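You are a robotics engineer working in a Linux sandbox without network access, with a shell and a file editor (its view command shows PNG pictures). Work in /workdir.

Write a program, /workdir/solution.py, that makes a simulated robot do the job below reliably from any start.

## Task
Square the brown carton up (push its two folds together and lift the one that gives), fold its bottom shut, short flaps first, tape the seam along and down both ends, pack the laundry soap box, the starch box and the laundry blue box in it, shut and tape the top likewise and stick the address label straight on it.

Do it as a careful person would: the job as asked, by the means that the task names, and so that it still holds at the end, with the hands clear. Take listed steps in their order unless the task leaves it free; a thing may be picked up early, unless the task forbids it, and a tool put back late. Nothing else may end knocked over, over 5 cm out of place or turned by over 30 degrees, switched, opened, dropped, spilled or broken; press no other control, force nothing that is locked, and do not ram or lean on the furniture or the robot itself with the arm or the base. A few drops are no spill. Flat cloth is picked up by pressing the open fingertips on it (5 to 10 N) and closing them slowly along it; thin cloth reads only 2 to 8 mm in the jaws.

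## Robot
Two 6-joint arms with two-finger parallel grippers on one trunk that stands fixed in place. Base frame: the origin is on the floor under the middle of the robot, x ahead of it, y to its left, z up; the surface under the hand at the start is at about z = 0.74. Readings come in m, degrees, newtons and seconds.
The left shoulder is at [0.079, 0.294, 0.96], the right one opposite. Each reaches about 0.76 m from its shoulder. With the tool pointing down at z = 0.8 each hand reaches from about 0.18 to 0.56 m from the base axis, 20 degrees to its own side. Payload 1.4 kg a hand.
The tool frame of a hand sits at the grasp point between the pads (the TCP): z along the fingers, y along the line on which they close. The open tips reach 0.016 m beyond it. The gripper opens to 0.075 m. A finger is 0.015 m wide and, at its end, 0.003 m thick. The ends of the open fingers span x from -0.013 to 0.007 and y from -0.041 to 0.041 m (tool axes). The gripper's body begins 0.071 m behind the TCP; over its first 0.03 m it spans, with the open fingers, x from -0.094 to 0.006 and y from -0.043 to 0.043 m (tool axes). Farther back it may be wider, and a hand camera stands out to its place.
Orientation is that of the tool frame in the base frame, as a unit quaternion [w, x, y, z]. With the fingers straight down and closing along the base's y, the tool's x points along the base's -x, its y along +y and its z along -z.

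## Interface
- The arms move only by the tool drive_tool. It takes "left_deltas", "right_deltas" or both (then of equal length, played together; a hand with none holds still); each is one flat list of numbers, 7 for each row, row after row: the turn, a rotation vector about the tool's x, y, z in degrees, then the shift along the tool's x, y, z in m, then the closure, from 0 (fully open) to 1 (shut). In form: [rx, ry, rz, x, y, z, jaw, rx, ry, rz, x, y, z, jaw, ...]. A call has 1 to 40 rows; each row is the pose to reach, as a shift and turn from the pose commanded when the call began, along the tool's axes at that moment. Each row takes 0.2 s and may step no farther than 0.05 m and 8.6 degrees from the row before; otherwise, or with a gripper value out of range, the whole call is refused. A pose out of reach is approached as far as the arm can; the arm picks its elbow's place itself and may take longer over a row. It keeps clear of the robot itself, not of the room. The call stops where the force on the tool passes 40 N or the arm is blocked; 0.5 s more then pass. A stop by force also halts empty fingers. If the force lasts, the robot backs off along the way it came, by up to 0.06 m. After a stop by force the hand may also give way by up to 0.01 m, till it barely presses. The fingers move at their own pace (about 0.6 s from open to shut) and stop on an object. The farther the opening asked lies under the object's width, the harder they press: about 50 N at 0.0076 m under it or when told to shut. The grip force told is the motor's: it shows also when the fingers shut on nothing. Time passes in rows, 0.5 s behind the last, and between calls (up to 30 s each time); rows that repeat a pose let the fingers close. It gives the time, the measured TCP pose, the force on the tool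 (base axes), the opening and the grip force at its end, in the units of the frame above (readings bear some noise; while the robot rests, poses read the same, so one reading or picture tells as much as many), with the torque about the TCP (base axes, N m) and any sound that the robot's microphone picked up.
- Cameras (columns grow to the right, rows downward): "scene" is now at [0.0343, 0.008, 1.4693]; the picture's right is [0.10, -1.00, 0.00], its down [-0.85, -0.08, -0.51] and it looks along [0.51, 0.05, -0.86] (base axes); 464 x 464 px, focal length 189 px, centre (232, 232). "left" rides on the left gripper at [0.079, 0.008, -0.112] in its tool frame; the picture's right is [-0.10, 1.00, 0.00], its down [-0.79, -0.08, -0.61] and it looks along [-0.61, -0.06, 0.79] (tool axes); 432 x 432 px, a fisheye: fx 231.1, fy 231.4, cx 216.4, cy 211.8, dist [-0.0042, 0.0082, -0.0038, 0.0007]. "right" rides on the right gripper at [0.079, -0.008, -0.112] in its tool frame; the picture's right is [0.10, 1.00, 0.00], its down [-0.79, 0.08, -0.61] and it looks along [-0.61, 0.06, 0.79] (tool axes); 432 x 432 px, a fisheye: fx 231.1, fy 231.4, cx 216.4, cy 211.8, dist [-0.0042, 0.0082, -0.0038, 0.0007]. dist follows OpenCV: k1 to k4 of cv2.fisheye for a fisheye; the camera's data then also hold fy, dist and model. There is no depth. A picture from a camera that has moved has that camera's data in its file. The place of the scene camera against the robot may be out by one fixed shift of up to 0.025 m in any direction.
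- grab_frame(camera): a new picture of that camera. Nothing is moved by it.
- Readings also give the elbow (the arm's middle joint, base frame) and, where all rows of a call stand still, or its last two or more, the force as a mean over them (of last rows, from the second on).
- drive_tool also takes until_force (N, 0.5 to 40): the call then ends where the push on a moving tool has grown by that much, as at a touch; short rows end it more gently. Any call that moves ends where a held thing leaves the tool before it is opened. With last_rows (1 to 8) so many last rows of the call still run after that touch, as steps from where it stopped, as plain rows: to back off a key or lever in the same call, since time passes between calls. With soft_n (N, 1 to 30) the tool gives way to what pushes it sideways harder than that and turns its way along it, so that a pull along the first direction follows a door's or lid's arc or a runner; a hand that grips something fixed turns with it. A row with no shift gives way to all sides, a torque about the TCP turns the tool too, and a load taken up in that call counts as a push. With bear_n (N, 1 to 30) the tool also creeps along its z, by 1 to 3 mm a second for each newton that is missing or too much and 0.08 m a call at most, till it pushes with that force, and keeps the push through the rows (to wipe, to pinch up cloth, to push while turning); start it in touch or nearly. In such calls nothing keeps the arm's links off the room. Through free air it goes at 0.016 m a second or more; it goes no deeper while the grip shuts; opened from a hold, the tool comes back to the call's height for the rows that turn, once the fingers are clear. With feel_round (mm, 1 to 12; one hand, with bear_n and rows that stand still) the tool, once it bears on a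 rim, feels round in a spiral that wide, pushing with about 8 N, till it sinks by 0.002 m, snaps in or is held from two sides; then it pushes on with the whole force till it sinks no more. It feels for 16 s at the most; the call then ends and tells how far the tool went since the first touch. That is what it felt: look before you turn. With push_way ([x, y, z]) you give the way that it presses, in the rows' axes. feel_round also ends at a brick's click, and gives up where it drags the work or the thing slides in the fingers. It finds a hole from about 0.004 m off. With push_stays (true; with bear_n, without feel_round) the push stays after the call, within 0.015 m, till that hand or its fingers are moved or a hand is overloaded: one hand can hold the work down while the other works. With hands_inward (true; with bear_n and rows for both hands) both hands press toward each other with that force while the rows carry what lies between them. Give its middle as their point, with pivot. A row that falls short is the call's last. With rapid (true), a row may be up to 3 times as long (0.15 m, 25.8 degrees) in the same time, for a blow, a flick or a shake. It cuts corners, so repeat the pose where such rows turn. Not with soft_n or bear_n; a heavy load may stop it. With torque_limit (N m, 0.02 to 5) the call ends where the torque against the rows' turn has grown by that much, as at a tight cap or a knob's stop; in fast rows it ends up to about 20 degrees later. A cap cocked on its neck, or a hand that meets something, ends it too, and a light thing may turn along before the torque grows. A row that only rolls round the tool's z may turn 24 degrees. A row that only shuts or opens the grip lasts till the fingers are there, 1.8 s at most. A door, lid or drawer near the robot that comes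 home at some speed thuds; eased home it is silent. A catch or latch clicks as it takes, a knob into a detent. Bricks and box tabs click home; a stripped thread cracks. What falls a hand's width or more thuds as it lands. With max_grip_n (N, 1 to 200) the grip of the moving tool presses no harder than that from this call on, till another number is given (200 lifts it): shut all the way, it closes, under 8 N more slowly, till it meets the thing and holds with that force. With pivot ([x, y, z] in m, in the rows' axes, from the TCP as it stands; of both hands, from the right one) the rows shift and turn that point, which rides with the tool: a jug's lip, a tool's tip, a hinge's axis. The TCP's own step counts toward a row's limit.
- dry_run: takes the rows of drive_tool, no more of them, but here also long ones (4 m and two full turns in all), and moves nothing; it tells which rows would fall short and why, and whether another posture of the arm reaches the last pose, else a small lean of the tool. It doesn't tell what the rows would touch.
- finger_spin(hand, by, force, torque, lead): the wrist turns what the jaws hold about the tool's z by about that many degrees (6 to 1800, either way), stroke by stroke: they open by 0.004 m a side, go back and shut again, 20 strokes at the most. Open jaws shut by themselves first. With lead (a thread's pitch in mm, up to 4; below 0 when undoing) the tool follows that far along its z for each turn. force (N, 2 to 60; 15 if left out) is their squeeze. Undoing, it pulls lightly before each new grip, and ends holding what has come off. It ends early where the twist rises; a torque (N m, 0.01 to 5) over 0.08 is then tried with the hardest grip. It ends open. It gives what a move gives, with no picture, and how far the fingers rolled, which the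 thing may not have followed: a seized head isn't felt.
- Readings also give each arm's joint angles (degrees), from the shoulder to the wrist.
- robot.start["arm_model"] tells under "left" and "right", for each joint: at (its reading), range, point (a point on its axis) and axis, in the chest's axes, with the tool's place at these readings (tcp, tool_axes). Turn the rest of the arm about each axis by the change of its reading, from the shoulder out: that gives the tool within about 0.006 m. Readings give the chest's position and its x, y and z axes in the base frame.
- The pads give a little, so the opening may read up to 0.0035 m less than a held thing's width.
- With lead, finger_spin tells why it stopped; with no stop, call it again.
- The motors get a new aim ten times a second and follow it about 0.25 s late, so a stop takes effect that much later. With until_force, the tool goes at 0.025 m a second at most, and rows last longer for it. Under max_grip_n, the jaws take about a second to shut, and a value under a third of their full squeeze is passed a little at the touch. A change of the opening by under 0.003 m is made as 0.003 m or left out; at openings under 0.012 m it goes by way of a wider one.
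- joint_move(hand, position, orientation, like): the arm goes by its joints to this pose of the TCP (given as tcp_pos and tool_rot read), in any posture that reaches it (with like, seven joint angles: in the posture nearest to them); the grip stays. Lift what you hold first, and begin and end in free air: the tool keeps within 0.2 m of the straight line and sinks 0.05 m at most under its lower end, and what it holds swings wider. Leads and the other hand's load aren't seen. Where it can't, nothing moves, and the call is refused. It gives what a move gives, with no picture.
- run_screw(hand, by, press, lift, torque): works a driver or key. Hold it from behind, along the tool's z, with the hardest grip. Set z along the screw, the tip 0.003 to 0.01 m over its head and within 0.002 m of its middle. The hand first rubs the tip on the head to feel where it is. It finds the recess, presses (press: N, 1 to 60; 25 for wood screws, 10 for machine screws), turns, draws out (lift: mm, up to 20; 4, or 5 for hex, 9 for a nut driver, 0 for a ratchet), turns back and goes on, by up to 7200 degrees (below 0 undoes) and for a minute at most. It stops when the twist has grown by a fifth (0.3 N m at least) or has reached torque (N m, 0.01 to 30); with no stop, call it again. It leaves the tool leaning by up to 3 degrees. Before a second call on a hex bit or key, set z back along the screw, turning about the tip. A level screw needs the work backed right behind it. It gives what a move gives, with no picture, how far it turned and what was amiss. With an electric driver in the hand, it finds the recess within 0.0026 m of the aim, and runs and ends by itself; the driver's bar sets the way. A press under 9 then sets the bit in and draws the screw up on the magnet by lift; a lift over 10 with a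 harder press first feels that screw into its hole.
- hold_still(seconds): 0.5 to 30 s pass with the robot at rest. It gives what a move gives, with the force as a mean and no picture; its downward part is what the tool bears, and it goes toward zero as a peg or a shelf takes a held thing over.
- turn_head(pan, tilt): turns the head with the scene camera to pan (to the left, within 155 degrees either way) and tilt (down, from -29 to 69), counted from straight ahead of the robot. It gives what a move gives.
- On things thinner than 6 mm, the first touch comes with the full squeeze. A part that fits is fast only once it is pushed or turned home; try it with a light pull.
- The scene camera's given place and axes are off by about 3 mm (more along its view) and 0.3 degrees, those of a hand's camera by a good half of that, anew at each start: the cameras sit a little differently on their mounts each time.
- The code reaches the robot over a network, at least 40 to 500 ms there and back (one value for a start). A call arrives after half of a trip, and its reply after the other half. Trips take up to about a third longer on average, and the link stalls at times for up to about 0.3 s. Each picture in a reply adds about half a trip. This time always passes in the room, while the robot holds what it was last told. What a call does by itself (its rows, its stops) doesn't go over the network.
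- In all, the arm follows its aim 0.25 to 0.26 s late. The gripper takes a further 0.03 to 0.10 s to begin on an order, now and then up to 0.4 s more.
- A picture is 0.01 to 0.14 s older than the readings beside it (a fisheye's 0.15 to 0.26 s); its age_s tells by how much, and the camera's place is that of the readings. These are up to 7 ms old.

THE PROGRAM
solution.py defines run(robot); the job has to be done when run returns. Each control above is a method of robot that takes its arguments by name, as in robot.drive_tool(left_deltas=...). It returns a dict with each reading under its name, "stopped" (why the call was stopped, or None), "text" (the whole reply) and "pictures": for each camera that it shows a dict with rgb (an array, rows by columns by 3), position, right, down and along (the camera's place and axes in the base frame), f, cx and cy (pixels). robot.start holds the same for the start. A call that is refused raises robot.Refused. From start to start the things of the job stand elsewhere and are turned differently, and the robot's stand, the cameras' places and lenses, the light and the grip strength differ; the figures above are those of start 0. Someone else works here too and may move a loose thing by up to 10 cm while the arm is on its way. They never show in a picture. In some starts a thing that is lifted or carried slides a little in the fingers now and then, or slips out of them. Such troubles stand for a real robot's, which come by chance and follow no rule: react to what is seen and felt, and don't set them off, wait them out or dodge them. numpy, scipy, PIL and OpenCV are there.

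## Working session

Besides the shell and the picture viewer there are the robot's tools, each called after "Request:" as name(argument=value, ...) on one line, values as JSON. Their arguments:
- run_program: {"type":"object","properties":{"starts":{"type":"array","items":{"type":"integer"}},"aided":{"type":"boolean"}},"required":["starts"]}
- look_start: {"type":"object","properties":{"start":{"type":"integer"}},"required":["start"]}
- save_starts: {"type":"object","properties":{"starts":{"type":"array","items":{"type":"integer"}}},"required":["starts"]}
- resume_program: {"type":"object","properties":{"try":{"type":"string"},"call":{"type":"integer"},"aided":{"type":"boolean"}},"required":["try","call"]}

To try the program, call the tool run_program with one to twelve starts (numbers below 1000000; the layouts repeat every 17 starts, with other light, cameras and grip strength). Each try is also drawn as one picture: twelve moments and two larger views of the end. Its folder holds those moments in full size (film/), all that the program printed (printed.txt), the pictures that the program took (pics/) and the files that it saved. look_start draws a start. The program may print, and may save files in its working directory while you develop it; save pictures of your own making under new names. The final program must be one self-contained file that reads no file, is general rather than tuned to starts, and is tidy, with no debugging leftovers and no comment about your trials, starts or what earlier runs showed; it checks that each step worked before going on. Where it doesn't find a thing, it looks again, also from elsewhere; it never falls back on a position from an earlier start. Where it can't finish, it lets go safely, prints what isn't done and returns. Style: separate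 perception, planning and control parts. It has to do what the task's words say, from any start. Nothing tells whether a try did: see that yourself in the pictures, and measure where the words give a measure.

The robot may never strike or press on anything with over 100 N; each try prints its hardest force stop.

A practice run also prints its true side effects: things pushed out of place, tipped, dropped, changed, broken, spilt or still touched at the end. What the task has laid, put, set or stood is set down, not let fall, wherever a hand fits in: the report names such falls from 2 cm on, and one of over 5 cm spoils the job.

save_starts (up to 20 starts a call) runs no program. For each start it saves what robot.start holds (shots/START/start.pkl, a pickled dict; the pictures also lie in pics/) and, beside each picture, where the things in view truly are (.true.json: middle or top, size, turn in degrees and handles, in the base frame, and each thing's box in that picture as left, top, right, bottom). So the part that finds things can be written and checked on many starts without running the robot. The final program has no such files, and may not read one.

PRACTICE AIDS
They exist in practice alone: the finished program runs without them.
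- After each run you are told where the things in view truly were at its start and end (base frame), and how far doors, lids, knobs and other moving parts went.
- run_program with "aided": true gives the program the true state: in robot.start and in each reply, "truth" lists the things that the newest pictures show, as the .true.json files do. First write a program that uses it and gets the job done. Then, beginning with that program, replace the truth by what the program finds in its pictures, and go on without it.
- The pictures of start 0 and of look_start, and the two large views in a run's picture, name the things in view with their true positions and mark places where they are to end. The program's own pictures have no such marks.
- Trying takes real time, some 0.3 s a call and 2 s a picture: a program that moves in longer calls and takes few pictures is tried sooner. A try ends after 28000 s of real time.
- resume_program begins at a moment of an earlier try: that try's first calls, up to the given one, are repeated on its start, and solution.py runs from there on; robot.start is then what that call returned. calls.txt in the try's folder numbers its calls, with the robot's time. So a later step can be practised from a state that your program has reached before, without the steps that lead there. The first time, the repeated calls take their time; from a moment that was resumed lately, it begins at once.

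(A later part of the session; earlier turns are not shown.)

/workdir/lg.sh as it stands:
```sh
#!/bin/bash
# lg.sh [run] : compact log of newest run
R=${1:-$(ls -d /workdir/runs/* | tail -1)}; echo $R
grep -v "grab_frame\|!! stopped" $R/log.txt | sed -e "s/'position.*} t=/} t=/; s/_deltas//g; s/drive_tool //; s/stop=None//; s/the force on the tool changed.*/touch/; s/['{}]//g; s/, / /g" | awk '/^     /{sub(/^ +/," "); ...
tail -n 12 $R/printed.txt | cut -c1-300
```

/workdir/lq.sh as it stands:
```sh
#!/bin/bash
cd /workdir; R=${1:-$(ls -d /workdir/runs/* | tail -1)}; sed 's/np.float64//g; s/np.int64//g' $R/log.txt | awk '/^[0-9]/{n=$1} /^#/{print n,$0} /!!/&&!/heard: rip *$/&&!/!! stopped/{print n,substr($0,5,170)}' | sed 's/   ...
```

```bash
cd /workdir; for r in 039 041 042 045; do echo "== $r"; [ $r != 039 -a $r != 045 ] && awk '/^def main/{p=1} p' runs/${r}_start0/solution.py; W=150 ./lq.sh runs/${r}_start0 | sed 's/ T \[.*//; s/ z \[[^]]*\]//; s/\.0\b//g'; done | head -90; echo == 024;  W=170 ./lq.sh runs/024_start0 | head -7;  W=170 ./lq.sh runs/034_start0 | head -4
```

```text
== 039
72 # c [0.4557 -0.202 0.859 ] x [0.58 -0.81 0. ] sq 85.2 B [0 -7.5 -0 0.1]
72 # (0.0194 'right' 22 0.012 {'side': -8 'along': -0.01 'flat': 40 'cam': -15})
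74 # 52 bbf=-8 fbf=-2 lbf=47 lw=85 rbf=-0 [0.519 -0.164 0.859] tip [-0.021 0.029 0.042] [-2. 0.5 7.7]
75 # 72 bbf=-8 fbf=-2 lbf=74 lw=87 rbf=-0 [0.522 -0.164 0.859] tip [-0.02 0.047 0.014] [-0.6 -1.1 3.9]
76 # 90 bbf=-8 fbf=-2 lbf=96 lw=87 rbf=-0 [0.522 -0.163 0.859] tip [-0.019 0.051 -0.008] [-1.8 -2.8 4.2]
77 # 112 bbf=-8 fbf=-2 lbf=120 lw=87 rbf=-0 [0.522 -0.163 0.859] tip [-0.021 0.052 -0.028] [0.8 0.3 4.7]
78 # 124 bbf=-8 fbf=-2 lbf=134 lw=87 rbf=-0 [0.522 -0.163 0.859] tip [-0.022 0.053 -0.043] [-1.6 -0.1 2.9]
80 # c [0.4685 -0.212 0.859 ] x [0.58 -0.81 0. ] sq 87.2 B [68.8 -7.5 -1.1 -1.4]
80 # (0.024 'right' 9 0.022 {'side': 16 'along': -0.02 'flat': 40 'cam': 0})
82 # 52 bbf=-8 fbf=-1 lbf=69 lw=87 rbf=52 [0.53 -0.169 0.861] tip [-0.016 0.033 0.04 ] [-3.6 -1.5 5.1]
83 # 72 bbf=-8 fbf=-2 lbf=76 lw=87 rbf=72 [0.53 -0.166 0.859] tip [-0.015 0.047 0.018] [-1.3 0.5 5.7]
84 # 90 bbf=-8 fbf=-2 lbf=93 lw=87 rbf=100 [0.528 -0.167 0.859] tip [-0.015 0.05 -0.007] [-0.4 1.7 4.1]
85 # 112 bbf=-8 fbf=-2 lbf=96 lw=87 rbf=125 [0.528 -0.167 0.859] tip [-0.014 0.052 -0.029] [3. 0.3 4.4]
86 # 124 bbf=-8 fbf=-2 lbf=100 lw=87 rbf=138 [0.528 -0.167 0.859] tip [-0.012 0.052 -0.043] [4. -0.2 4.1]
87 !! right hand out of reach approached as far as the arm can: row 8 (row 8: joint 4 at its end (1 is at the shoulder); short by 0.009 m and 0 degr
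88 # c [0.4646 -0.195 0.859 ] x [0.64 -0.77 0. ] sq 87.2 B [68.8 -7.5 70.7 -1.4]
== 041
def main(S,A,K):
    cal0(A); S.end='b'; C=see(S,A,K)
    shut_long(S,A,K,BOTTOM)
98 # c [0.452 -0.1519 0.859 ] x [0.97 -0.22 0. ] sq 86.6 B [68.7 -7.2 70.6 -1.4]
98 # holder 1.1609206288430158
101 # [-0.0004 -0.0003 0. ]
103 # held bbf=-7 fbf=-1 lbf=102 lw=87 rbf=103 [0.472 -0.082 0.859] [-0.0034 -0.0011 -0.0071] [-0.6 -0.7 4.7]
103 # push left 14 30 40
105 # 20 bbf=-7 fbf=4 lbf=103 lw=87 rbf=104 [0.469 -0.092 0.869] [-2.7 4.3 0. ] [-2.5 -2.1 2.6]
106 # 45 bbf=-7 fbf=-1 lbf=104 lw=87 rbf=106 [0.466 -0.11 0.873] [0.1 5.2 0.1] [-3.5 -2.8 2. ]
107 # 75 bbf=-7 fbf=-6 lbf=102 lw=87 rbf=102 [0.458 -0.126 0.859] [-1.3 6.8 10.4] [-2.7 -3.4 1.3]
108 # 91 bbf=-7 fbf=-10 lbf=101 lw=87 rbf=101 [0.456 -0.135 0.858] [-2.7 8.2 20.2] [-1.9 -5. 0.3]
109 # c [0.4365 -0.2038 0.8585] x [0.97 -0.23 0. ] sq 87.2 B [101 -7.3 101.4 -10.4]
110 !! right hand out of reach approached as far as the arm can: row 8 (row 8: joint 4 at its end (1 is at the shoulder); short by 0.01 m and 0 degr
111 # c [0.4435 -0.1994 0.859 ] x [0.98 -0.21 0. ] sq 87 B [68.8 -7.4 70.7 -0.9]
111 # push right 18 10 40
113 # 20 bbf=-3 fbf=-1 lbf=69 lw=87 rbf=71 [0.465 -0.118 0.859] [0. 1.6 0.6] [2.8 -2.8 1.1]
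114 # 45 bbf=-4 fbf=3 lbf=69 lw=88 rbf=70 [0.466 -0.11 0.857] [1.5 4.8 2.3] [0.4 -7. 3.2]
115 # 75 bbf=-7 fbf=-0 lbf=69 lw=87 rbf=70 [0.467 -0.101 0.855] [1.3 6.7 2.2] [-1.1 -9.7 8.8]
116 # 91 bbf=-7 fbf=-0 lbf=69 lw=87 rbf=70 [0.469 -0.096 0.855] [2.6 9.3 3. ] [-3.3 -15.5 25.1]
117 # c [0.4547 -0.1663 0.8569] x [0.99 -0.14 0. ] sq 86.9 B [68.7 -7.2 70.5 -0.4]
== 042
def main(S,A,K):
    cal0(A); S.end='b'; C=see(S,A,K)
    shut_long(S,A,K,BOTTOM)
89 # c [0.4646 -0.195 0.859 ] x [0.64 -0.77 0. ] sq 87.2 B [68.8 -7.5 70.7 -1.4]
97 # c [0.4641 -0.1948 0.859 ] x [0.64 -0.77 -0. ] sq 86.7 B [68.8 -7.5 70.7 -1.1]
103 # held bbf=-8 fbf=-1 lbf=94 lw=87 rbf=94 [0.522 -0.152 0.859] [-0.0031 -0.0011 -0.0049] [-0.5 0.9 2.3]
104 # 30 bbf=-8 fbf=26 lbf=95 lw=87 rbf=95 [0.52 -0.155 0.864] [0. 1.5 4. ] 0.0028
105 # 45 bbf=-8 fbf=41 lbf=95 lw=87 rbf=95 [0.52 -0.155 0.864] [0.1 0.1 3.9] 0.0028
106 # 60 bbf=-8 fbf=57 lbf=95 lw=87 rbf=95 [0.521 -0.156 0.864] [-0.1 1.4 2.9] 0.0028
107 # 70 bbf=-8 fbf=67 lbf=95 lw=87 rbf=95 [0.52 -0.155 0.864] [-2.3 4.8 3.2] 0.0028
108 # c [0.4632 -0.1986 0.8612] x [0.64 -0.77 -0. ] sq 87.2 B [95 -7.5 94.9 67.3]
110 # c [0.4631 -0.1988 0.8614] x [0.64 -0.77 0. ] sq 87.2 B [89 -7.5 88.9 67.3]
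110 # push right 20 0 40
112 # 20 bbf=0 fbf=68 lbf=89 lw=87 rbf=88 [0.526 -0.142 0.863] [0.1 1.8 2.2] [-3.3 -0.7 0. ]
113 # 45 bbf=12 fbf=68 lbf=89 lw=87 rbf=87 [0.53 -0.133 0.862] [2.3 2.6 1. ] [-4. -4.9 2.3]
114 # 75 bbf=2 fbf=69 lbf=89 lw=87 rbf=87 [0.534 -0.124 0.862] [4.3 5.7 1.2] [-5.8 -6.6 7.4]
115 # 88 bbf=2 fbf=69 lbf=89 lw=87 rbf=87 [0.538 -0.114 0.863] [4.7 8.7 0.2] [-6.6 -10.4 18.5]
116 # c [0.4881 -0.165 0.8607] x [0.75 -0.67 0. ] sq 87.2 B [89.1 2.1 87.2 68.8]
118 # c [0.469 -0.193 0.863] x [0.66 -0.75 0.01] sq 87.2 B [89 2.1 87 67.4]
122 # c [0.4641 -0.197 0.859 ] x [0.64 -0.77 -0. ] sq 87.4 B [88.3 1.8 82.5 39]
== 045
137 # c [0.4629 -0.1936 0.859 ] x [0.64 -0.77 0. ] sq 88.6 B [86.3 33 86.5 30.9]
137 # end pinch 18.6 68
142 # 60 bbf=33 fbf=51 lbf=87 rbf=86 [0.519 -0.165 0.875] [-4.6 3.9 14.3]
143 # 75 bbf=33 fbf=68 lbf=88 rbf=88 [0.518 -0.166 0.871] [0.4 -0.3 0.9]
144 # 82 bbf=33 fbf=81 lbf=89 rbf=89 [0.516 -0.161 0.863] [-0.4 0.2 7.3]
146 # back bbf=33 fbf=43 lbf=86 rbf=86 [0.519 -0.151 0.859]
149 # c [0.4644 -0.1978 0.859 ] x [0.64 -0.76 0. ] sq 90.2 B [85.8 32.9 86.3 43.1]
149 # end pinch 18.6 68
155 # 60 bbf=53 fbf=43 lbf=87 rbf=87 [0.53 -0.151 0.863] [-3.9 4.5 13.5]
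156 # 75 bbf=73 fbf=43 lbf=88 rbf=89 [0.531 -0.154 0.863] [-0.9 0.2 6.7]
157 # 82 bbf=80 fbf=43 lbf=89 rbf=89 [0.531 -0.154 0.863] [-1. 0.6 7. ]
159 # back bbf=43 fbf=43 lbf=88 rbf=88 [0.527 -0.155 0.859]
160 # moved bbf=42 fbf=43 lbf=88 rbf=88 [0.485 -0.088 0.859]
163 # c [0.4685 -0.1571 0.859 ] x [0.98 -0.18 0. ] sq 87.3 B [88.4 42.1 88.4 43.3]
163 # hold 8 50
168 # 50 bbf=56 fbf=56 lbf=89 lw=87 rbf=89 [0.485 -0.087 0.859] [-0.5 2.7 1.1] 0.057
169 # 75 bbf=90 fbf=90 lbf=90 lw=87 rbf=90 [0.485 -0.087 0.859] [0.6 -1.2 15.3] 0.0325
170 # 90 bbf=90 fbf=90 lbf=90 lw=87 rbf=90 [0.485 -0.087 0.859] [0.4 -0.9 26.5] 0.0294
171 # c [0.4687 -0.1569 0.859 ] x [0.98 -0.19 -0. ] sq 87.3 B [90 90.3 90 90.4]
== 024
50 # c [0.4188 -0.1902 0.8125] x [-0.04 1. 0. ] z [1. 0.04 -0. ] sq 78.4 B [0.0 0.0 -0.0 0.1] T [0.0 0.0 -0.0 0.0]
50 # 9.63796923054619 (0 -92 0.0 -1 -10 (-35 -10 0))
50 # take [1 5 9]
55 # pinched c [0.4305 -0.1862 0.8141] x [0. 1. -0.] z [1. -0. -0.08] sq 71.8 B [0.0 -27.1 -0.0 0.1] T [0.0 0.0 0.2 0.0]
57 # mid c [0.4377 -0.1951 0.8836] x [0.7 0.71 -0.03] z [0.38 -0.41 -0.83] sq 70.7 B [0.0 -11.5 -0.0 0.1] T [0.0 0.0 0.2 0.0]
59 # up c [0.4408 -0.1964 0.8614] x [1. 0.01 -0.02] z [-0.02 -0.01 -1. ] sq 77.3 B [0.0 -3.2 -0.0 0.1] T [0.0 0.0 0.2 0.0]
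61 # down c [0.439 -0.1968 0.859 ] x [1. 0. 0.] z [0. 0. -1.] sq 78.0 B [0.0 -1.5 -0.0 0.1] T [0.0 0.0 0.2 0.0]
60 # c [0.4408 -0.1964 0.8614] x [1. 0.01 -0.02] z [-0.02 -0.01 -1. ] sq 77.3 B [0.0 -3.2 -0.0 0.1] T [0.0 0.0 0.2 0.0]
60 # 19.45358569939944
63 # landed c [0.4387 -0.1738 0.8602] x [0.58 -0.82 -0.01] z [-0.01 0.01 -1. ] sq 79.6 B [0.0 -3.6 -0.0 0.1] T [0.0 0.0 0.2 0.0]
65 # dragged c [0.4489 -0.1931 0.8602] x [0.57 -0.82 -0. ] z [-0.01 -0. -1. ] sq 84.0 B [0.0 -3.6 -0.0 0.1] T [0.0 0.0 0.2 0.0]
```

```bash
cd /workdir; for r in 007 008; do echo "== $r"; awk '/^def run\(robot\)/{n++} n>=1' runs/${r}_start0/solution.py | tail -n 28 | cut -c1-220 | awk '/^def run/{p=1} p' | head -30; done | head -40; W=130 ./lg.sh runs/007_start0 | head -24; W=200 ./lg.sh runs/010_start0 | sed 's/b[bt]f=[^ ]* //g; s/[flr][bt]f=[^ ]* //g' | head -32
```

```text
== 007
def run(robot):
    S=Spy(robot); A=Arms(S)
    for i in range(4):
        A.shift('left',-0.005*Y,speed=0.02); A.look('left'); S.say(S.angles())
    R1=A.aim['right']
    def arc(a): return R1.shifted(vec(0,0.003+0.135*(1-np.cos(np.radians(a))),0.135*np.sin(np.radians(a))))
    for a0,a1 in [(0,10),(10,30),(30,60),(60,90)]:
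        A.move('right',*[arc(a) for a in np.linspace(a0,a1,6)[1:]],speed=0.05)
        A.look('scene'); S.say(S.angles())
    A.look('left');A.look('right')
    A.move('right',*[arc(a).shifted(-0.02*Y) for a in np.linspace(90,40,6)[1:]],speed=0.08)
    A.look('scene'); S.say(S.angles())
    A.wait(3)
    A.look('scene'); S.say(S.angles())
== 008
def run(robot):
    S=Spy(robot); A=Arms(S)
    A.look('left'); A.look('right')
    L=A.aim['left'].shifted(-0.005*Y); R=A.aim['right']
    for h in (0.0,0.003,0.005,0.007):
        A.follow({'left':[L],'right':[R.shifted(-0.012*Y),R.shifted(-0.012*Y+h*Z),R.shifted(h*Z)]}|{'left':[L,L,L]},speed=0.04)
        S.say('h',h)
        for d in (0.012,0.024,0.036):
            A.follow({'left':[L.shifted(-d*Y)],'right':[R.shifted(h*Z+d*Y)]},speed=0.02)
            S.say(S.fine()); stiff(S,A,'left'); stiff(S,A,'right')
        A.look('right')
        A.follow({'left':[L],'right':[R.shifted(h*Z)]},speed=0.05)
runs/007_start0

1 left: 2 t=25.8  left p=[0.4186 0.0137 0.765] F=[-3.1 2.7 1.1] T=[-0.02 0.0 -0.02] o=0.0 g=36.0
# bbf=0 btf=0 bw=178 fbf=0 ftf=0 lbf=0 ltf=0 lw=2
3 left: 2 t=27.3  left p=[0.4182 0.0125 0.7629] F=[-1.2 5.1 3.6] T=[0.02 -0.03 -0.02] o=0.0 g=36.4
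# bbf=0 btf=0 bw=178 fbf=0 ftf=0 lbf=0 ltf=0 lw=2
5 left: 2 t=28.8  left p=[0.4178 0.0113 0.7626] F=[-3.5 10.1 7.2] T=[0.03 -0.02 -0.07] o=0.0 g=36.3
# bbf=0 btf=0 bw=178 fbf=0 ftf=0 lbf=0 ltf=0 lw=2
7 left: 2 t=30.3  left p=[0.4176 0.0103 0.7621] F=[-2.6 12.9 13.0] T=[0.07 0.05 -0.03] o=0.0 g=35.8
# bbf=0 btf=0 bw=178 fbf=0 ftf=0 lbf=0 ltf=0 lw=2
9 right: 5 t=32.5  right p=[0.433 -0.3343 0.77] F=[1.2 -3.5 -2.4] T=[0.03 -0.07 0.0] o=0.0 g=36.7
# bbf=0 btf=0 bw=178 fbf=0 ftf=0 lbf=0 ltf=0 lw=2
11 right: 5 t=34.5  right p=[0.4376 -0.3251 0.8121] F=[2.7 -6.4 -0.8] T=[-0.05 -0.04 -0.04] o=0.0 g=36.6
# bbf=0 btf=0 bw=178 fbf=-0 ftf=0 lbf=0 ltf=0 lw=2
13 right: 10 t=37.6  right p=[0.455 -0.3058 0.8579] F=[2.4 -19.4 5.5] T=[-0.01 0.04 0.09] o=0.0 g=36.3
# bbf=0 btf=0 bw=178 fbf=0 ftf=0 lbf=0 ltf=0 lw=2
15 right: 10 t=40.7  right p=[0.5059 -0.267 0.8933] F=[9.1 -28.6 12.6] T=[-0.13 -0.02 0.05] o=0.0 g=36.5
# bbf=0 btf=0 bw=178 fbf=0 ftf=0 lbf=0 ltf=0 lw=2
19 right: 11 t=44.7  right p=[0.4305 -0.3204 0.8369] F=[-2.2 1.3 -0.1] T=[-0.03 -0.02 -0.06] o=0.0 g=36.3
# bbf=0 btf=0 bw=178 fbf=0 ftf=0 lbf=0 ltf=0 lw=2 rbf=-0 rw=2
21 hold_still seconds: 3 t=48.9  left p=[0.4162 0.0123 0.7617] F=[-1.3 12.4 14.3] T=[0.24 0.14 -0.01] o=0.0 g=35.8 right p=[0.4306
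# bbf=0 btf=0 bw=178 fbf=0 ftf=0 lbf=0 ltf=0 lw=2 rbf=-0 rw=2
runs/010_start0

25 left: 5 right: 5 t=27.1  L p=[0.4187 0.0133 0.7644] F=[-2.6 3.2 1.4] o=0.0 R p=[0.4294 -0.3367 0.7536] F=[0.7 -2.4 -1.0] o=0.0
26 left: 3 right: 3 t=28.5  L p=[0.4167 0.0127 0.7638] F=[0.3 7.0 2.5] o=0.0 R p=[0.4298 -0.3333 0.7553] F=[0.7 -8.3 -2.7] o=0.0
# 6 bw=178.0 lw=2.0 rw=2.0 [0.445 -0.086 0.742] yaw=-87.0 tilt=0
27 left: 3 right: 3 t=29.9  L p=[0.4163 0.0106 0.7651] F=[-0.5 12.9 3.8] o=0.0 R p=[0.4316 -0.3313 0.7612] F=[1.5 -13.5 -1.7] o=0.0
# 12 bw=178.0 lw=2.0 rw=2.0 [0.446 -0.086 0.744] yaw=-87.0 tilt=1
28 left: 4 right: 4 t=31.5  L p=[0.4168 0.0079 0.7669] F=[1.4 20.5 4.0] o=0.0 R p=[0.4319 -0.3285 0.7655] F=[1.1 -22.3 -0.8] o=0.0
# 20 bw=178.0 lw=2.0 rw=2.0 [0.446 -0.087 0.745] yaw=-87.0 tilt=2
29 left: 3 right: 3 t=32.9  L p=[0.4183 0.0043 0.7688] F=[-2.1 28.6 10.0] o=0.0 R p=[0.4332 -0.3259 0.7663] F=[-0.7 -25.5 1.6] o=0.0
# 27 bw=173.4 lw=6.6 rw=6.6 [0.447 -0.087 0.742] yaw=-87.0 tilt=0
30 left: 3 right: 3 t=34.2  L p=[0.4182 0.0062 0.7687] F=[-1.7 24.2 10.3] o=0.0 R p=[0.4352 -0.3254 0.7808] F=[0.3 -21.3 1.1] o=0.0
# 12 bw=167.3 lw=12.7 rw=12.7 [0.447 -0.087 0.742] yaw=-86.0 tilt=0
31 left: 3 right: 3 t=35.6  L p=[0.4186 0.0085 0.7679] F=[0.2 15.7 8.0] o=0.0 R p=[0.4347 -0.3231 0.8004] F=[3.3 -16.3 2.1] o=0.0
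# 20 bw=160.1 lw=19.9 rw=19.9 [0.447 -0.087 0.742] yaw=-86.0 tilt=0
32 left: 3 right: 3 t=36.9  L p=[0.4186 0.0099 0.7671] F=[-3.6 16.2 10.5] o=0.0 R p=[0.4342 -0.3135 0.8225] F=[-0.1 -11.1 3.1] o=0.0
# 30 bw=149.8 lw=30.2 rw=30.2 [0.447 -0.087 0.742] yaw=-86.0 tilt=0
35 left: 4 right: 4 t=39.2  L p=[0.4173 0.0126 0.7651] F=[-0.1 7.9 4.4] o=0.0 R p=[0.4331 -0.2909 0.8532] F=[0.3 -8.3 3.7] o=0.0
# 45 bw=133.6 lw=46.4 rw=46.4 [0.447 -0.088 0.742] yaw=-86.0 tilt=0
36 left: 4 right: 4 t=40.7  L p=[0.4163 0.014 0.7629] F=[-2.0 6.7 3.2] o=0.0 R p=[0.432 -0.2594 0.8764] F=[1.6 -4.5 2.6] o=0.0
# 60 bw=116.8 lw=63.2 rw=63.2 [0.447 -0.087 0.742] yaw=-86.0 tilt=0
39 left: 5 right: 5 t=43.2  L p=[0.416 0.0142 0.7625] F=[-2.4 5.6 4.0] o=0.0 R p=[0.4284 -0.2243 0.8905] F=[3.3 -3.1 0.5] o=0.0
# 75 bw=100.9 lw=79.1 rw=79.1 [0.446 -0.088 0.742] yaw=-87.0 tilt=0
40 left: 5 right: 5 t=44.9  L p=[0.4162 0.0137 0.7629] F=[-2.6 5.0 2.8] o=0.0 R p=[0.428 -0.1894 0.8943] F=[2.8 -3.1 0.1] o=0.0
# 90 bw=86.2 lw=93.8 rw=93.8 [0.446 -0.089 0.743] yaw=-87.0 tilt=1
43 right: 8 t=48.0  R p=[0.4276 -0.2472 0.9158] F=[-3.4 0.5 0.3] o=0.0
# bw=141.5 lw=38.5 rw=38.5 [0.444 -0.092 0.742] yaw=-88.0 tilt=0
44 hold_still seconds: 3 t=51.7  L p=[0.4168 0.01 0.7635] F=[-0.7 0.1 0.5] o=0.0 R p=[0.4278 -0.2472 0.9159] F=[-1.8 1.5 0.3] o=0.0
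# bw=141.5 lw=38.5 rw=38.5
```

```bash
cd /workdir && ls -la . lib exp src && wc -l lib/*.py && nproc && free -g
```

```text
.:
total 216
drwxr-xr-x 12 agent agent  4096 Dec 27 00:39 .
drwxr-xr-x 22 root  root   4096 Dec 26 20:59 ..
drwxr-xr-x  2 agent agent  4096 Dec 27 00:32 __pycache__
-rw-r--r--  1 agent agent 62612 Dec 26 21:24 armerr.pkl
-rw-r--r--  1 agent agent  1419 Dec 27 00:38 dev.py
drwxr-xr-x  2 agent agent  4096 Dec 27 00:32 exp
-rw-r--r--  1 agent agent  1883 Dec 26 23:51 fake.py
-rwxr-xr-x  1 agent agent   102 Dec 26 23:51 go.sh
-rw-r--r--  1 agent agent  1063 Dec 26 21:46 lay.py
-rwxr-xr-x  1 agent agent   441 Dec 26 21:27 lg.sh
drwxr-xr-x  2 agent agent  4096 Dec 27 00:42 lib
-rw-r--r--  1 agent agent   966 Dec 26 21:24 lib.py
-rwxr-xr-x  1 agent agent   320 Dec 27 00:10 lq.sh
-rwxr-xr-x  1 agent agent   391 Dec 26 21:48 mk.sh
-rw-r--r--  1 agent agent   755 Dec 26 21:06 mont.py
-rw-r--r--  1 agent agent   252 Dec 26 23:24 off.py
drwxr-xr-x  4 agent agent  4096 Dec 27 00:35 old
-rw-r--r--  1 agent agent  1029 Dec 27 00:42 p1.py
-rw-r--r--  1 agent agent  2216 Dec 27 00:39 p2.py
drwxr-xr-x  2 agent agent  4096 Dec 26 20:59 pics
drwxr-xr-x 74 agent agent  4096 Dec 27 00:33 runs
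-rwxr-xr-x  1 agent agent   223 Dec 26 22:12 sc.sh
drwxr-xr-x 19 agent agent  4096 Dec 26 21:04 shots
-rw-r--r--  1 agent agent 52079 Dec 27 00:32 solution.py
drwxr-xr-x  2 agent agent  4096 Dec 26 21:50 src
drwxr-xr-x  3 agent agent  4096 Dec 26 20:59 start0
drwxr-xr-x  2 agent agent  4096 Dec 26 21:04 v

exp:
total 240
drwxr-xr-x  2 agent agent  4096 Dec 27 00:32 .
drwxr-xr-x 12 agent agent  4096 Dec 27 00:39 ..
-rw-r--r--  1 agent agent 25824 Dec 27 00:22 common.py
-rw-r--r--  1 agent agent 19914 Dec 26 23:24 common_old.py
-rw-r--r--  1 agent agent  1517 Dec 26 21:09 e1.py
-rw-r--r--  1 agent agent   632 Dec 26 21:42 e10.py
-rw-r--r--  1 agent agent  1039 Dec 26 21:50 e11.py
-rw-r--r--  1 agent agent   206 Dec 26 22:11 e12.py
-rw-r--r--  1 agent agent   789 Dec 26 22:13 e13.py
-rw-r--r--  1 agent agent   940 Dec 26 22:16 e14.py
-rw-r--r--  1 agent agent   748 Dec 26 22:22 e15.py
-rw-r--r--  1 agent agent   450 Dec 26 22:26 e16.py
-rw-r--r--  1 agent agent  1145 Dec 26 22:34 e17.py
-rw-r--r--  1 agent agent   675 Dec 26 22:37 e18.py
-rw-r--r--  1 agent agent  1498 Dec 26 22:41 e19.py
-rw-r--r--  1 agent agent  1492 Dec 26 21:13 e2.py
-rw-r--r--  1 agent agent   352 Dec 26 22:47 e20.py
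-rw-r--r--  1 agent agent   519 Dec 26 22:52 e21.py
-rw-r--r--  1 agent agent    56 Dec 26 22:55 e22.py
-rw-r--r--  1 agent agent   240 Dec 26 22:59 e23.py
-rw-r--r--  1 agent agent   165 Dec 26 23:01 e24.py
-rw-r--r--  1 agent agent   106 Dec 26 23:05 e25.py
-rw-r--r--  1 agent agent   894 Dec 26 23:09 e26.py
-rw-r--r--  1 agent agent   698 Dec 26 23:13 e27.py
-rw-r--r--  1 agent agent   982 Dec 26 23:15 e28.py
-rw-r--r--  1 agent agent   200 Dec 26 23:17 e29.py
-rw-r--r--  1 agent agent  1848 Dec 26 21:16 e3.py
-rw-r--r--  1 agent agent   149 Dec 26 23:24 e30.py
-rw-r--r--  1 agent agent   127 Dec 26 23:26 e31.py
-rw-r--r--  1 agent agent    82 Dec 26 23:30 e32.py
-rw-r--r--  1 agent agent   549 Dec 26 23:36 e33.py
-rw-r--r--  1 agent agent   519 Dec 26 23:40 e34.py
-rw-r--r--  1 agent agent   236 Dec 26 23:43 e35.py
-rw-r--r--  1 agent agent   749 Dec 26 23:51 e36.py
-rw-r--r--  1 agent agent   322 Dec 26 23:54 e37.py
-rw-r--r--  1 agent agent   376 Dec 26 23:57 e38.py
-rw-r--r--  1 agent agent   591 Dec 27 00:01 e39.py
-rw-r--r--  1 agent agent  1062 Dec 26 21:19 e4.py
-rw-r--r--  1 agent agent   354 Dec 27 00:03 e40.py
-rw-r--r--  1 agent agent   941 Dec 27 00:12 e41.py
-rw-r--r--  1 agent agent   455 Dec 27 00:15 e42.py
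-rw-r--r--  1 agent agent   416 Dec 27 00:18 e43.py
-rw-r--r--  1 agent agent   743 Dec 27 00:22 e44.py
-rw-r--r--  1 agent agent  1027 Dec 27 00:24 e45.py
-rw-r--r--  1 agent agent  1119 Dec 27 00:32 e46.py
-rw-r--r--  1 agent agent   668 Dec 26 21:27 e5.py
-rw-r--r--  1 agent agent   608 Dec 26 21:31 e6.py
-rw-r--r--  1 agent agent   854 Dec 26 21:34 e7.py
-rw-r--r--  1 agent agent  1225 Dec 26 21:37 e8.py
-rw-r--r--  1 agent agent   852 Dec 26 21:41 e9.py

lib:
total 52
drwxr-xr-x  2 agent agent  4096 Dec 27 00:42 .
drwxr-xr-x 12 agent agent  4096 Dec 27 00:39 ..
-rw-r--r--  1 agent agent  3272 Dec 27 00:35 10_geometry.py
-rw-r--r--  1 agent agent  7074 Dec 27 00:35 20_arm.py
-rw-r--r--  1 agent agent  6507 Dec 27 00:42 30_things.py
-rw-r--r--  1 agent agent 17592 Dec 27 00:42 40_perception.py
-rw-r--r--  1 agent agent  4015 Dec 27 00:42 45_scene.py

src:
total 40
drwxr-xr-x  2 agent agent 4096 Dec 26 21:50 .
drwxr-xr-x 12 agent agent 4096 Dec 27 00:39 ..
-rw-r--r--  1 agent agent 7350 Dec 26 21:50 10_geometry.py
-rw-r--r--  1 agent agent 2403 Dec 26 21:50 12_things.py
-rw-r--r--  1 agent agent 2038 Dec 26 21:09 15_view.py
-rw-r--r--  1 agent agent 5996 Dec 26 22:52 20_control.py
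-rw-r--r--  1 agent agent 3761 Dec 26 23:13 30_planning.py
-rw-r--r--  1 agent agent 3564 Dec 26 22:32 dev.py
  132 lib/10_geometry.py
  144 lib/20_arm.py
  160 lib/30_things.py
  309 lib/40_perception.py
   79 lib/45_scene.py
  824 total
2
               total        used        free      shared  buff/cache   available
Mem:               3           0           3           0           0           3
Swap:              0           0           0
```

```bash
cd /workdir && cat lib/10_geometry.py lib/20_arm.py
```

```text
import math
from itertools import product

import cv2
import numpy as np
from scipy import ndimage
from scipy.spatial.distance import cdist
from scipy.spatial.transform import Rotation


# ============================================================================
# Geometry
# ============================================================================

X, Y, Z = np.eye(3)


def vec(*values):
    return np.array(values, float)


def norm(v):
    return math.sqrt(np.dot(v, v))


def unit(v):
    return np.asarray(v, float) / norm(v)


def cross(a, b):
    return vec(a[1] * b[2] - a[2] * b[1], a[2] * b[0] - a[0] * b[2], a[0] * b[1] - a[1] * b[0])


def sin(degrees):
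    return math.sin(math.radians(degrees))


def cos(degrees):
    return math.cos(math.radians(degrees))


def tan(degrees):
    return math.tan(math.radians(degrees))


def atan2(y, x):
    return math.degrees(math.atan2(y, x))


def wrap(degrees, period=360.0):
    return (degrees + period / 2) % period - period / 2


def heading(degrees):
    return vec(cos(degrees), sin(degrees), 0.0)


def yaw_of(v):
    return atan2(v[1], v[0])


def from_rotvec(degrees):
    return cv2.Rodrigues(np.radians(degrees))[0]


def rotvec(R):
    """Rotation vector of R, in degrees."""
    return np.degrees(cv2.Rodrigues(R)[0].ravel())


def rot(axis, degrees):
    return from_rotvec(axis * (degrees / norm(axis)))


def frame(z, x):
    """Axes with z as given and x as near to the given one as can be."""
    z = unit(z)
    x = unit(x - z * np.dot(x, z))
    return np.array([x, cross(z, x), z]).T


class Pose:
    """A place p and axes R; `a * b` chains poses and `a(points)` carries points."""

    def __init__(self, p=np.zeros(3), R=np.eye(3)):
        self.p = np.asarray(p, float)
        self.R = R

    def __mul__(self, other):
        return Pose(self.p + self.R @ other.p, self.R @ other.R)

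    def __call__(self, points):
        return points @ self.R.T + self.p

    x = property(lambda self: self.R[:, 0])
    y = property(lambda self: self.R[:, 1])
    z = property(lambda self: self.R[:, 2])

    def inv(self):
        return Pose(-self.p @ self.R, self.R.T)

    def shifted(self, d):
        return Pose(self.p + d, self.R)

    def backed(self, distance):
        return self.shifted(-distance * self.z)

    def turned(self, R, about=None):
        about = self.p if about is None else about
        return Pose(about + R @ (self.p - about), R @ self.R)

    def toward(self, other, t):
        return Pose(self.p + t * (other.p - self.p), self.R @ from_rotvec(t * rotvec(self.R.T @ other.R)))

    def gap(self, other):
        """Distance in metres and in degrees."""
        return norm(self.p - other.p), norm(rotvec(self.R.T @ other.R))


def nudge(values):
    """The pose for a shift and a rotation vector."""
    return Pose(values[:3].copy(), from_rotvec(values[3:6]))


def pointing(azimuth, tilt, roll=0.0):
    """Tool axes with the fingers `tilt` off straight down toward `azimuth`; at roll 0 the camera rides on the near side."""
    return rot(heading(azimuth + 90), -tilt) @ frame(-Z, heading(azimuth + 180 + roll))


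def tool_at(point, R, spot):
    """The tool pose with axes R that has its own point `spot` at `point`."""
    return Pose(point - R @ spot, R)


# ============================================================================
# Arm model
# ============================================================================

FULL_OPENING = 0.075
UPPER_ARM, FOREARM, FOREARM_CRANK, WRIST_LINK = 0.264, 0.2523, 13.76, 0.074
TCP_FROM_WRIST = vec(0.044, 0.0, 0.1663)
JOINT_LOW = vec(-148, -88, 2, -88, 2, -118)
JOINT_HIGH = vec(173, 118, 175, 88, 178, 118)
JOINT_STIFFNESS = vec(4.2, 4.2, 4.2, 0.24, 0.24, 0.2)   # N m per degree


def hand_balls(opening):
    """Balls (x, y, z, radius in tool axes) that cover a hand, from the fingertips up."""
    balls = []
    for z, back, thickness in ((0.0145, -0.007, 0.003), (0.002, -0.018, 0.006), (-0.011, -0.03, 0.009), (-0.024, -0.043, 0.013),
                               (-0.037, -0.057, 0.017), (-0.049, -0.076, 0.021), (-0.061, -0.094, 0.024)):
        for x in np.linspace(0.008 - thickness / 2, back + thickness / 2, 2 + int(-back / 0.024)):
            balls += [(x, side * (opening + thickness) / 2, z, thickness / 2 + 0.001) for side in (-1, 1)]
    balls += [(x, y, -0.083, 0.014) for x in np.linspace(-0.082, -0.006, 4) for y in np.linspace(-0.032, 0.032, 4)]
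    balls += [(-0.078, 0, -0.1, 0.018)] + [(-0.042, 0, z, 0.031) for z in np.linspace(-0.11, -0.19, 4)]
    balls += [(x, 0, -0.12, 0.010) for x in (0.0, 0.02, 0.04, 0.06)] + [(0.086, 0, -0.121, 0.024)]
    return np.array(balls)


def carried(pose, balls):
    return np.column_stack([pose(balls[:, :3]), balls[:, 3]])


class Arm:
    """An arm's kinematics. `values` tells how it truly stands against its readings: base, joints and tool."""

    SPREAD = vec(0.012, 0.006, 0.006, *[0.8] * 3, 0.7, 0.8, 0.8, 2.5, 1.8, 2.2, *[0.002] * 3, *[0.5] * 3)
    DRIFT = vec(*[0.0005] * 3, *[0.0] * 3, 0.1, 0.15, 0.15, 0.5, 0.4, 0.4, *[0.0005] * 3, *[0.1] * 3)

    def __init__(self, name):
        self.name = name
        self.side = 1.0 if name == "left" else -1.0
        self.mount = vec(0.06, 0.3 * self.side, 0.96)
        self.reading = Pose()
        self.opening = FULL_OPENING
        self.set(np.zeros(len(self.SPREAD)))

    def set(self, values):
        self.values = values
        self.base = nudge(values[:6]).shifted(self.mount)
        self.offsets = values[6:12]
        self.tool = nudge(values[12:])
        self.base_inv, self.tool_inv = self.base.inv(), self.tool.inv()

    def _solve(self, pose):
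        wrist = pose.p - pose.R @ TCP_FROM_WRIST
        azimuth = yaw_of(wrist)
        c, s = cos(azimuth), sin(azimuth)
        (x0, y0, z0), (x1, y1, z1), (x2, y2, z2) = pose.R.tolist()
        swing = math.degrees(math.asin(max(-1.0, min(1.0, c * z1 - s * z0))))
        pitch = (atan2(c * z0 + s * z1, z2) + 45) % 360 - 45
        cp, sp = cos(pitch), sin(pitch)
        out, up = math.hypot(wrist[0], wrist[1]) - 0.02 - WRIST_LINK * sp, wrist[2] - WRIST_LINK * cp
        span = math.hypot(out, up)
        cosine = (span ** 2 - UPPER_ARM ** 2 - FOREARM ** 2) / (2 * UPPER_ARM * FOREARM)
        bend = math.degrees(math.acos(max(-1.0, min(1.0, cosine))))
        shoulder = atan2(out, up) - atan2(FOREARM * sin(bend), UPPER_ARM + FOREARM * cos(bend))
        elbow = bend + FOREARM_CRANK
        roll = atan2(sp * y2 - cp * (c * y0 + s * y1), cp * (c * x0 + s * x1) - sp * x2)
        joints = vec(-self.side * azimuth, shoulder, elbow, pitch - shoulder - elbow, 90 + self.side * swing, -self.side * roll)
        return joints, 1000 * (UPPER_ARM + FOREARM - 0.003 - span)

    def _links(self, joints):
        out = heading(-self.side * joints[0])
        across = vec(-out[1], out[0], 0.0)

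        def lean(degrees):
            return sin(degrees) * out + cos(degrees) * Z

        pitch = joints[1] + joints[2] + joints[3]
        shoulder = 0.02 * out
        elbow = shoulder + UPPER_ARM * lean(joints[1])
        knuckle = elbow + FOREARM * lean(joints[1] + joints[2] - FOREARM_CRANK)
        wrist = knuckle + WRIST_LINK * lean(pitch)
        swing = self.side * (joints[4] - 90)
        z, x = cos(swing) * lean(pitch) + sin(swing) * across, lean(pitch + 90)
        R = rot(z, -self.side * joints[5]) @ np.array([x, cross(z, x), z]).T
        return np.array([shoulder, elbow, knuckle, wrist]), Pose(wrist + R @ TCP_FROM_WRIST, R)

    def solve(self, pose):
        """Joint readings for a true tool pose and their least distance from a limit (below 0: out of reach)."""
        joints, stretch = self._solve(self.base_inv * pose * self.tool_inv)
        joints -= self.offsets
        return joints, min(min(joints - JOINT_LOW), min(JOINT_HIGH - joints), stretch + 0.6 * self.offsets[2])

    def margin(self, *poses):
        return min(self.solve(pose)[1] for pose in poses)

    def at(self, joints):
        """The true tool pose for joint readings."""
        return self.base * self._links(joints + self.offsets)[1] * self.tool

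    def joints_read(self, reading):
        return self._solve(reading.shifted(-self.mount))[0]

    def reading_at(self, joints):
        return self._links(joints)[1].shifted(self.mount)

    def true(self, reading):
        return self.at(self.joints_read(reading))

    def read(self, pose):
        return self.reading_at(self.solve(pose)[0])

    @property
    def pose(self):
        return self.true(self.reading)

    def pressing(self, pose, *loads):
        """The pose to command so that the soft arm stands at `pose` and exerts the loads (force, point)."""
        joints = self.solve(pose)[0]
        links, tool = self._links(joints + self.offsets)
        shoulder, elbow, knuckle, wrist = self.base(links)
        across = heading(90 - self.side * joints[0])
        axes = (-self.side * Z, across, across, across, self.side * cross(unit(wrist - knuckle), across), -self.side * tool.z)
        pivots = (self.base.p, shoulder, elbow, knuckle, wrist, wrist)
        torques = [sum(axis @ cross(point - pivot, force) for force, point in loads) for axis, pivot in zip(axes, pivots)]
        return self.at(joints + torques / JOINT_STIFFNESS)

    def balls(self, joints, on_tool):
        """Balls that cover the arm, with the balls `on_tool` riding on its tool."""
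        links, tool = self._links(joints + self.offsets)
        shoulder, elbow, knuckle, wrist = self.base(links)
        across = heading(90 - self.side * joints[0])
        crank = elbow + 0.06 * rot(across, FOREARM_CRANK - 90) @ unit(knuckle - elbow)
        outward = cross(unit(wrist - knuckle), across)
        centres = LINK_MIX @ np.array([shoulder, elbow, crank, knuckle, wrist, outward])
        return np.vstack([carried(self.base * tool * self.tool, on_tool), np.column_stack([centres, LINK_RADII])])

    def body(self):
        return self.balls(self.joints_read(self.reading), hand_balls(self.opening))


LINK_MIX = np.vstack([np.linspace([0.5, 0.5, 0, 0, 0, 0], [0, 1, 0, 0, 0, 0], 3), np.linspace([0, 0, 1, 0, 0, 0], [0, 0, 0, 1, 0, 0], 7),
                      [[0, 0, 0, 0, 1, 0.072], [0, 0, 0, 0, 1, 0.04], [0, 0, 0, 0.5, 0.5, 0.04]]])
LINK_RADII = np.r_[np.linspace(0.05, 0.07, 3), np.linspace(0.06, 0.048, 7), 0.055, 0.045, 0.045]
```

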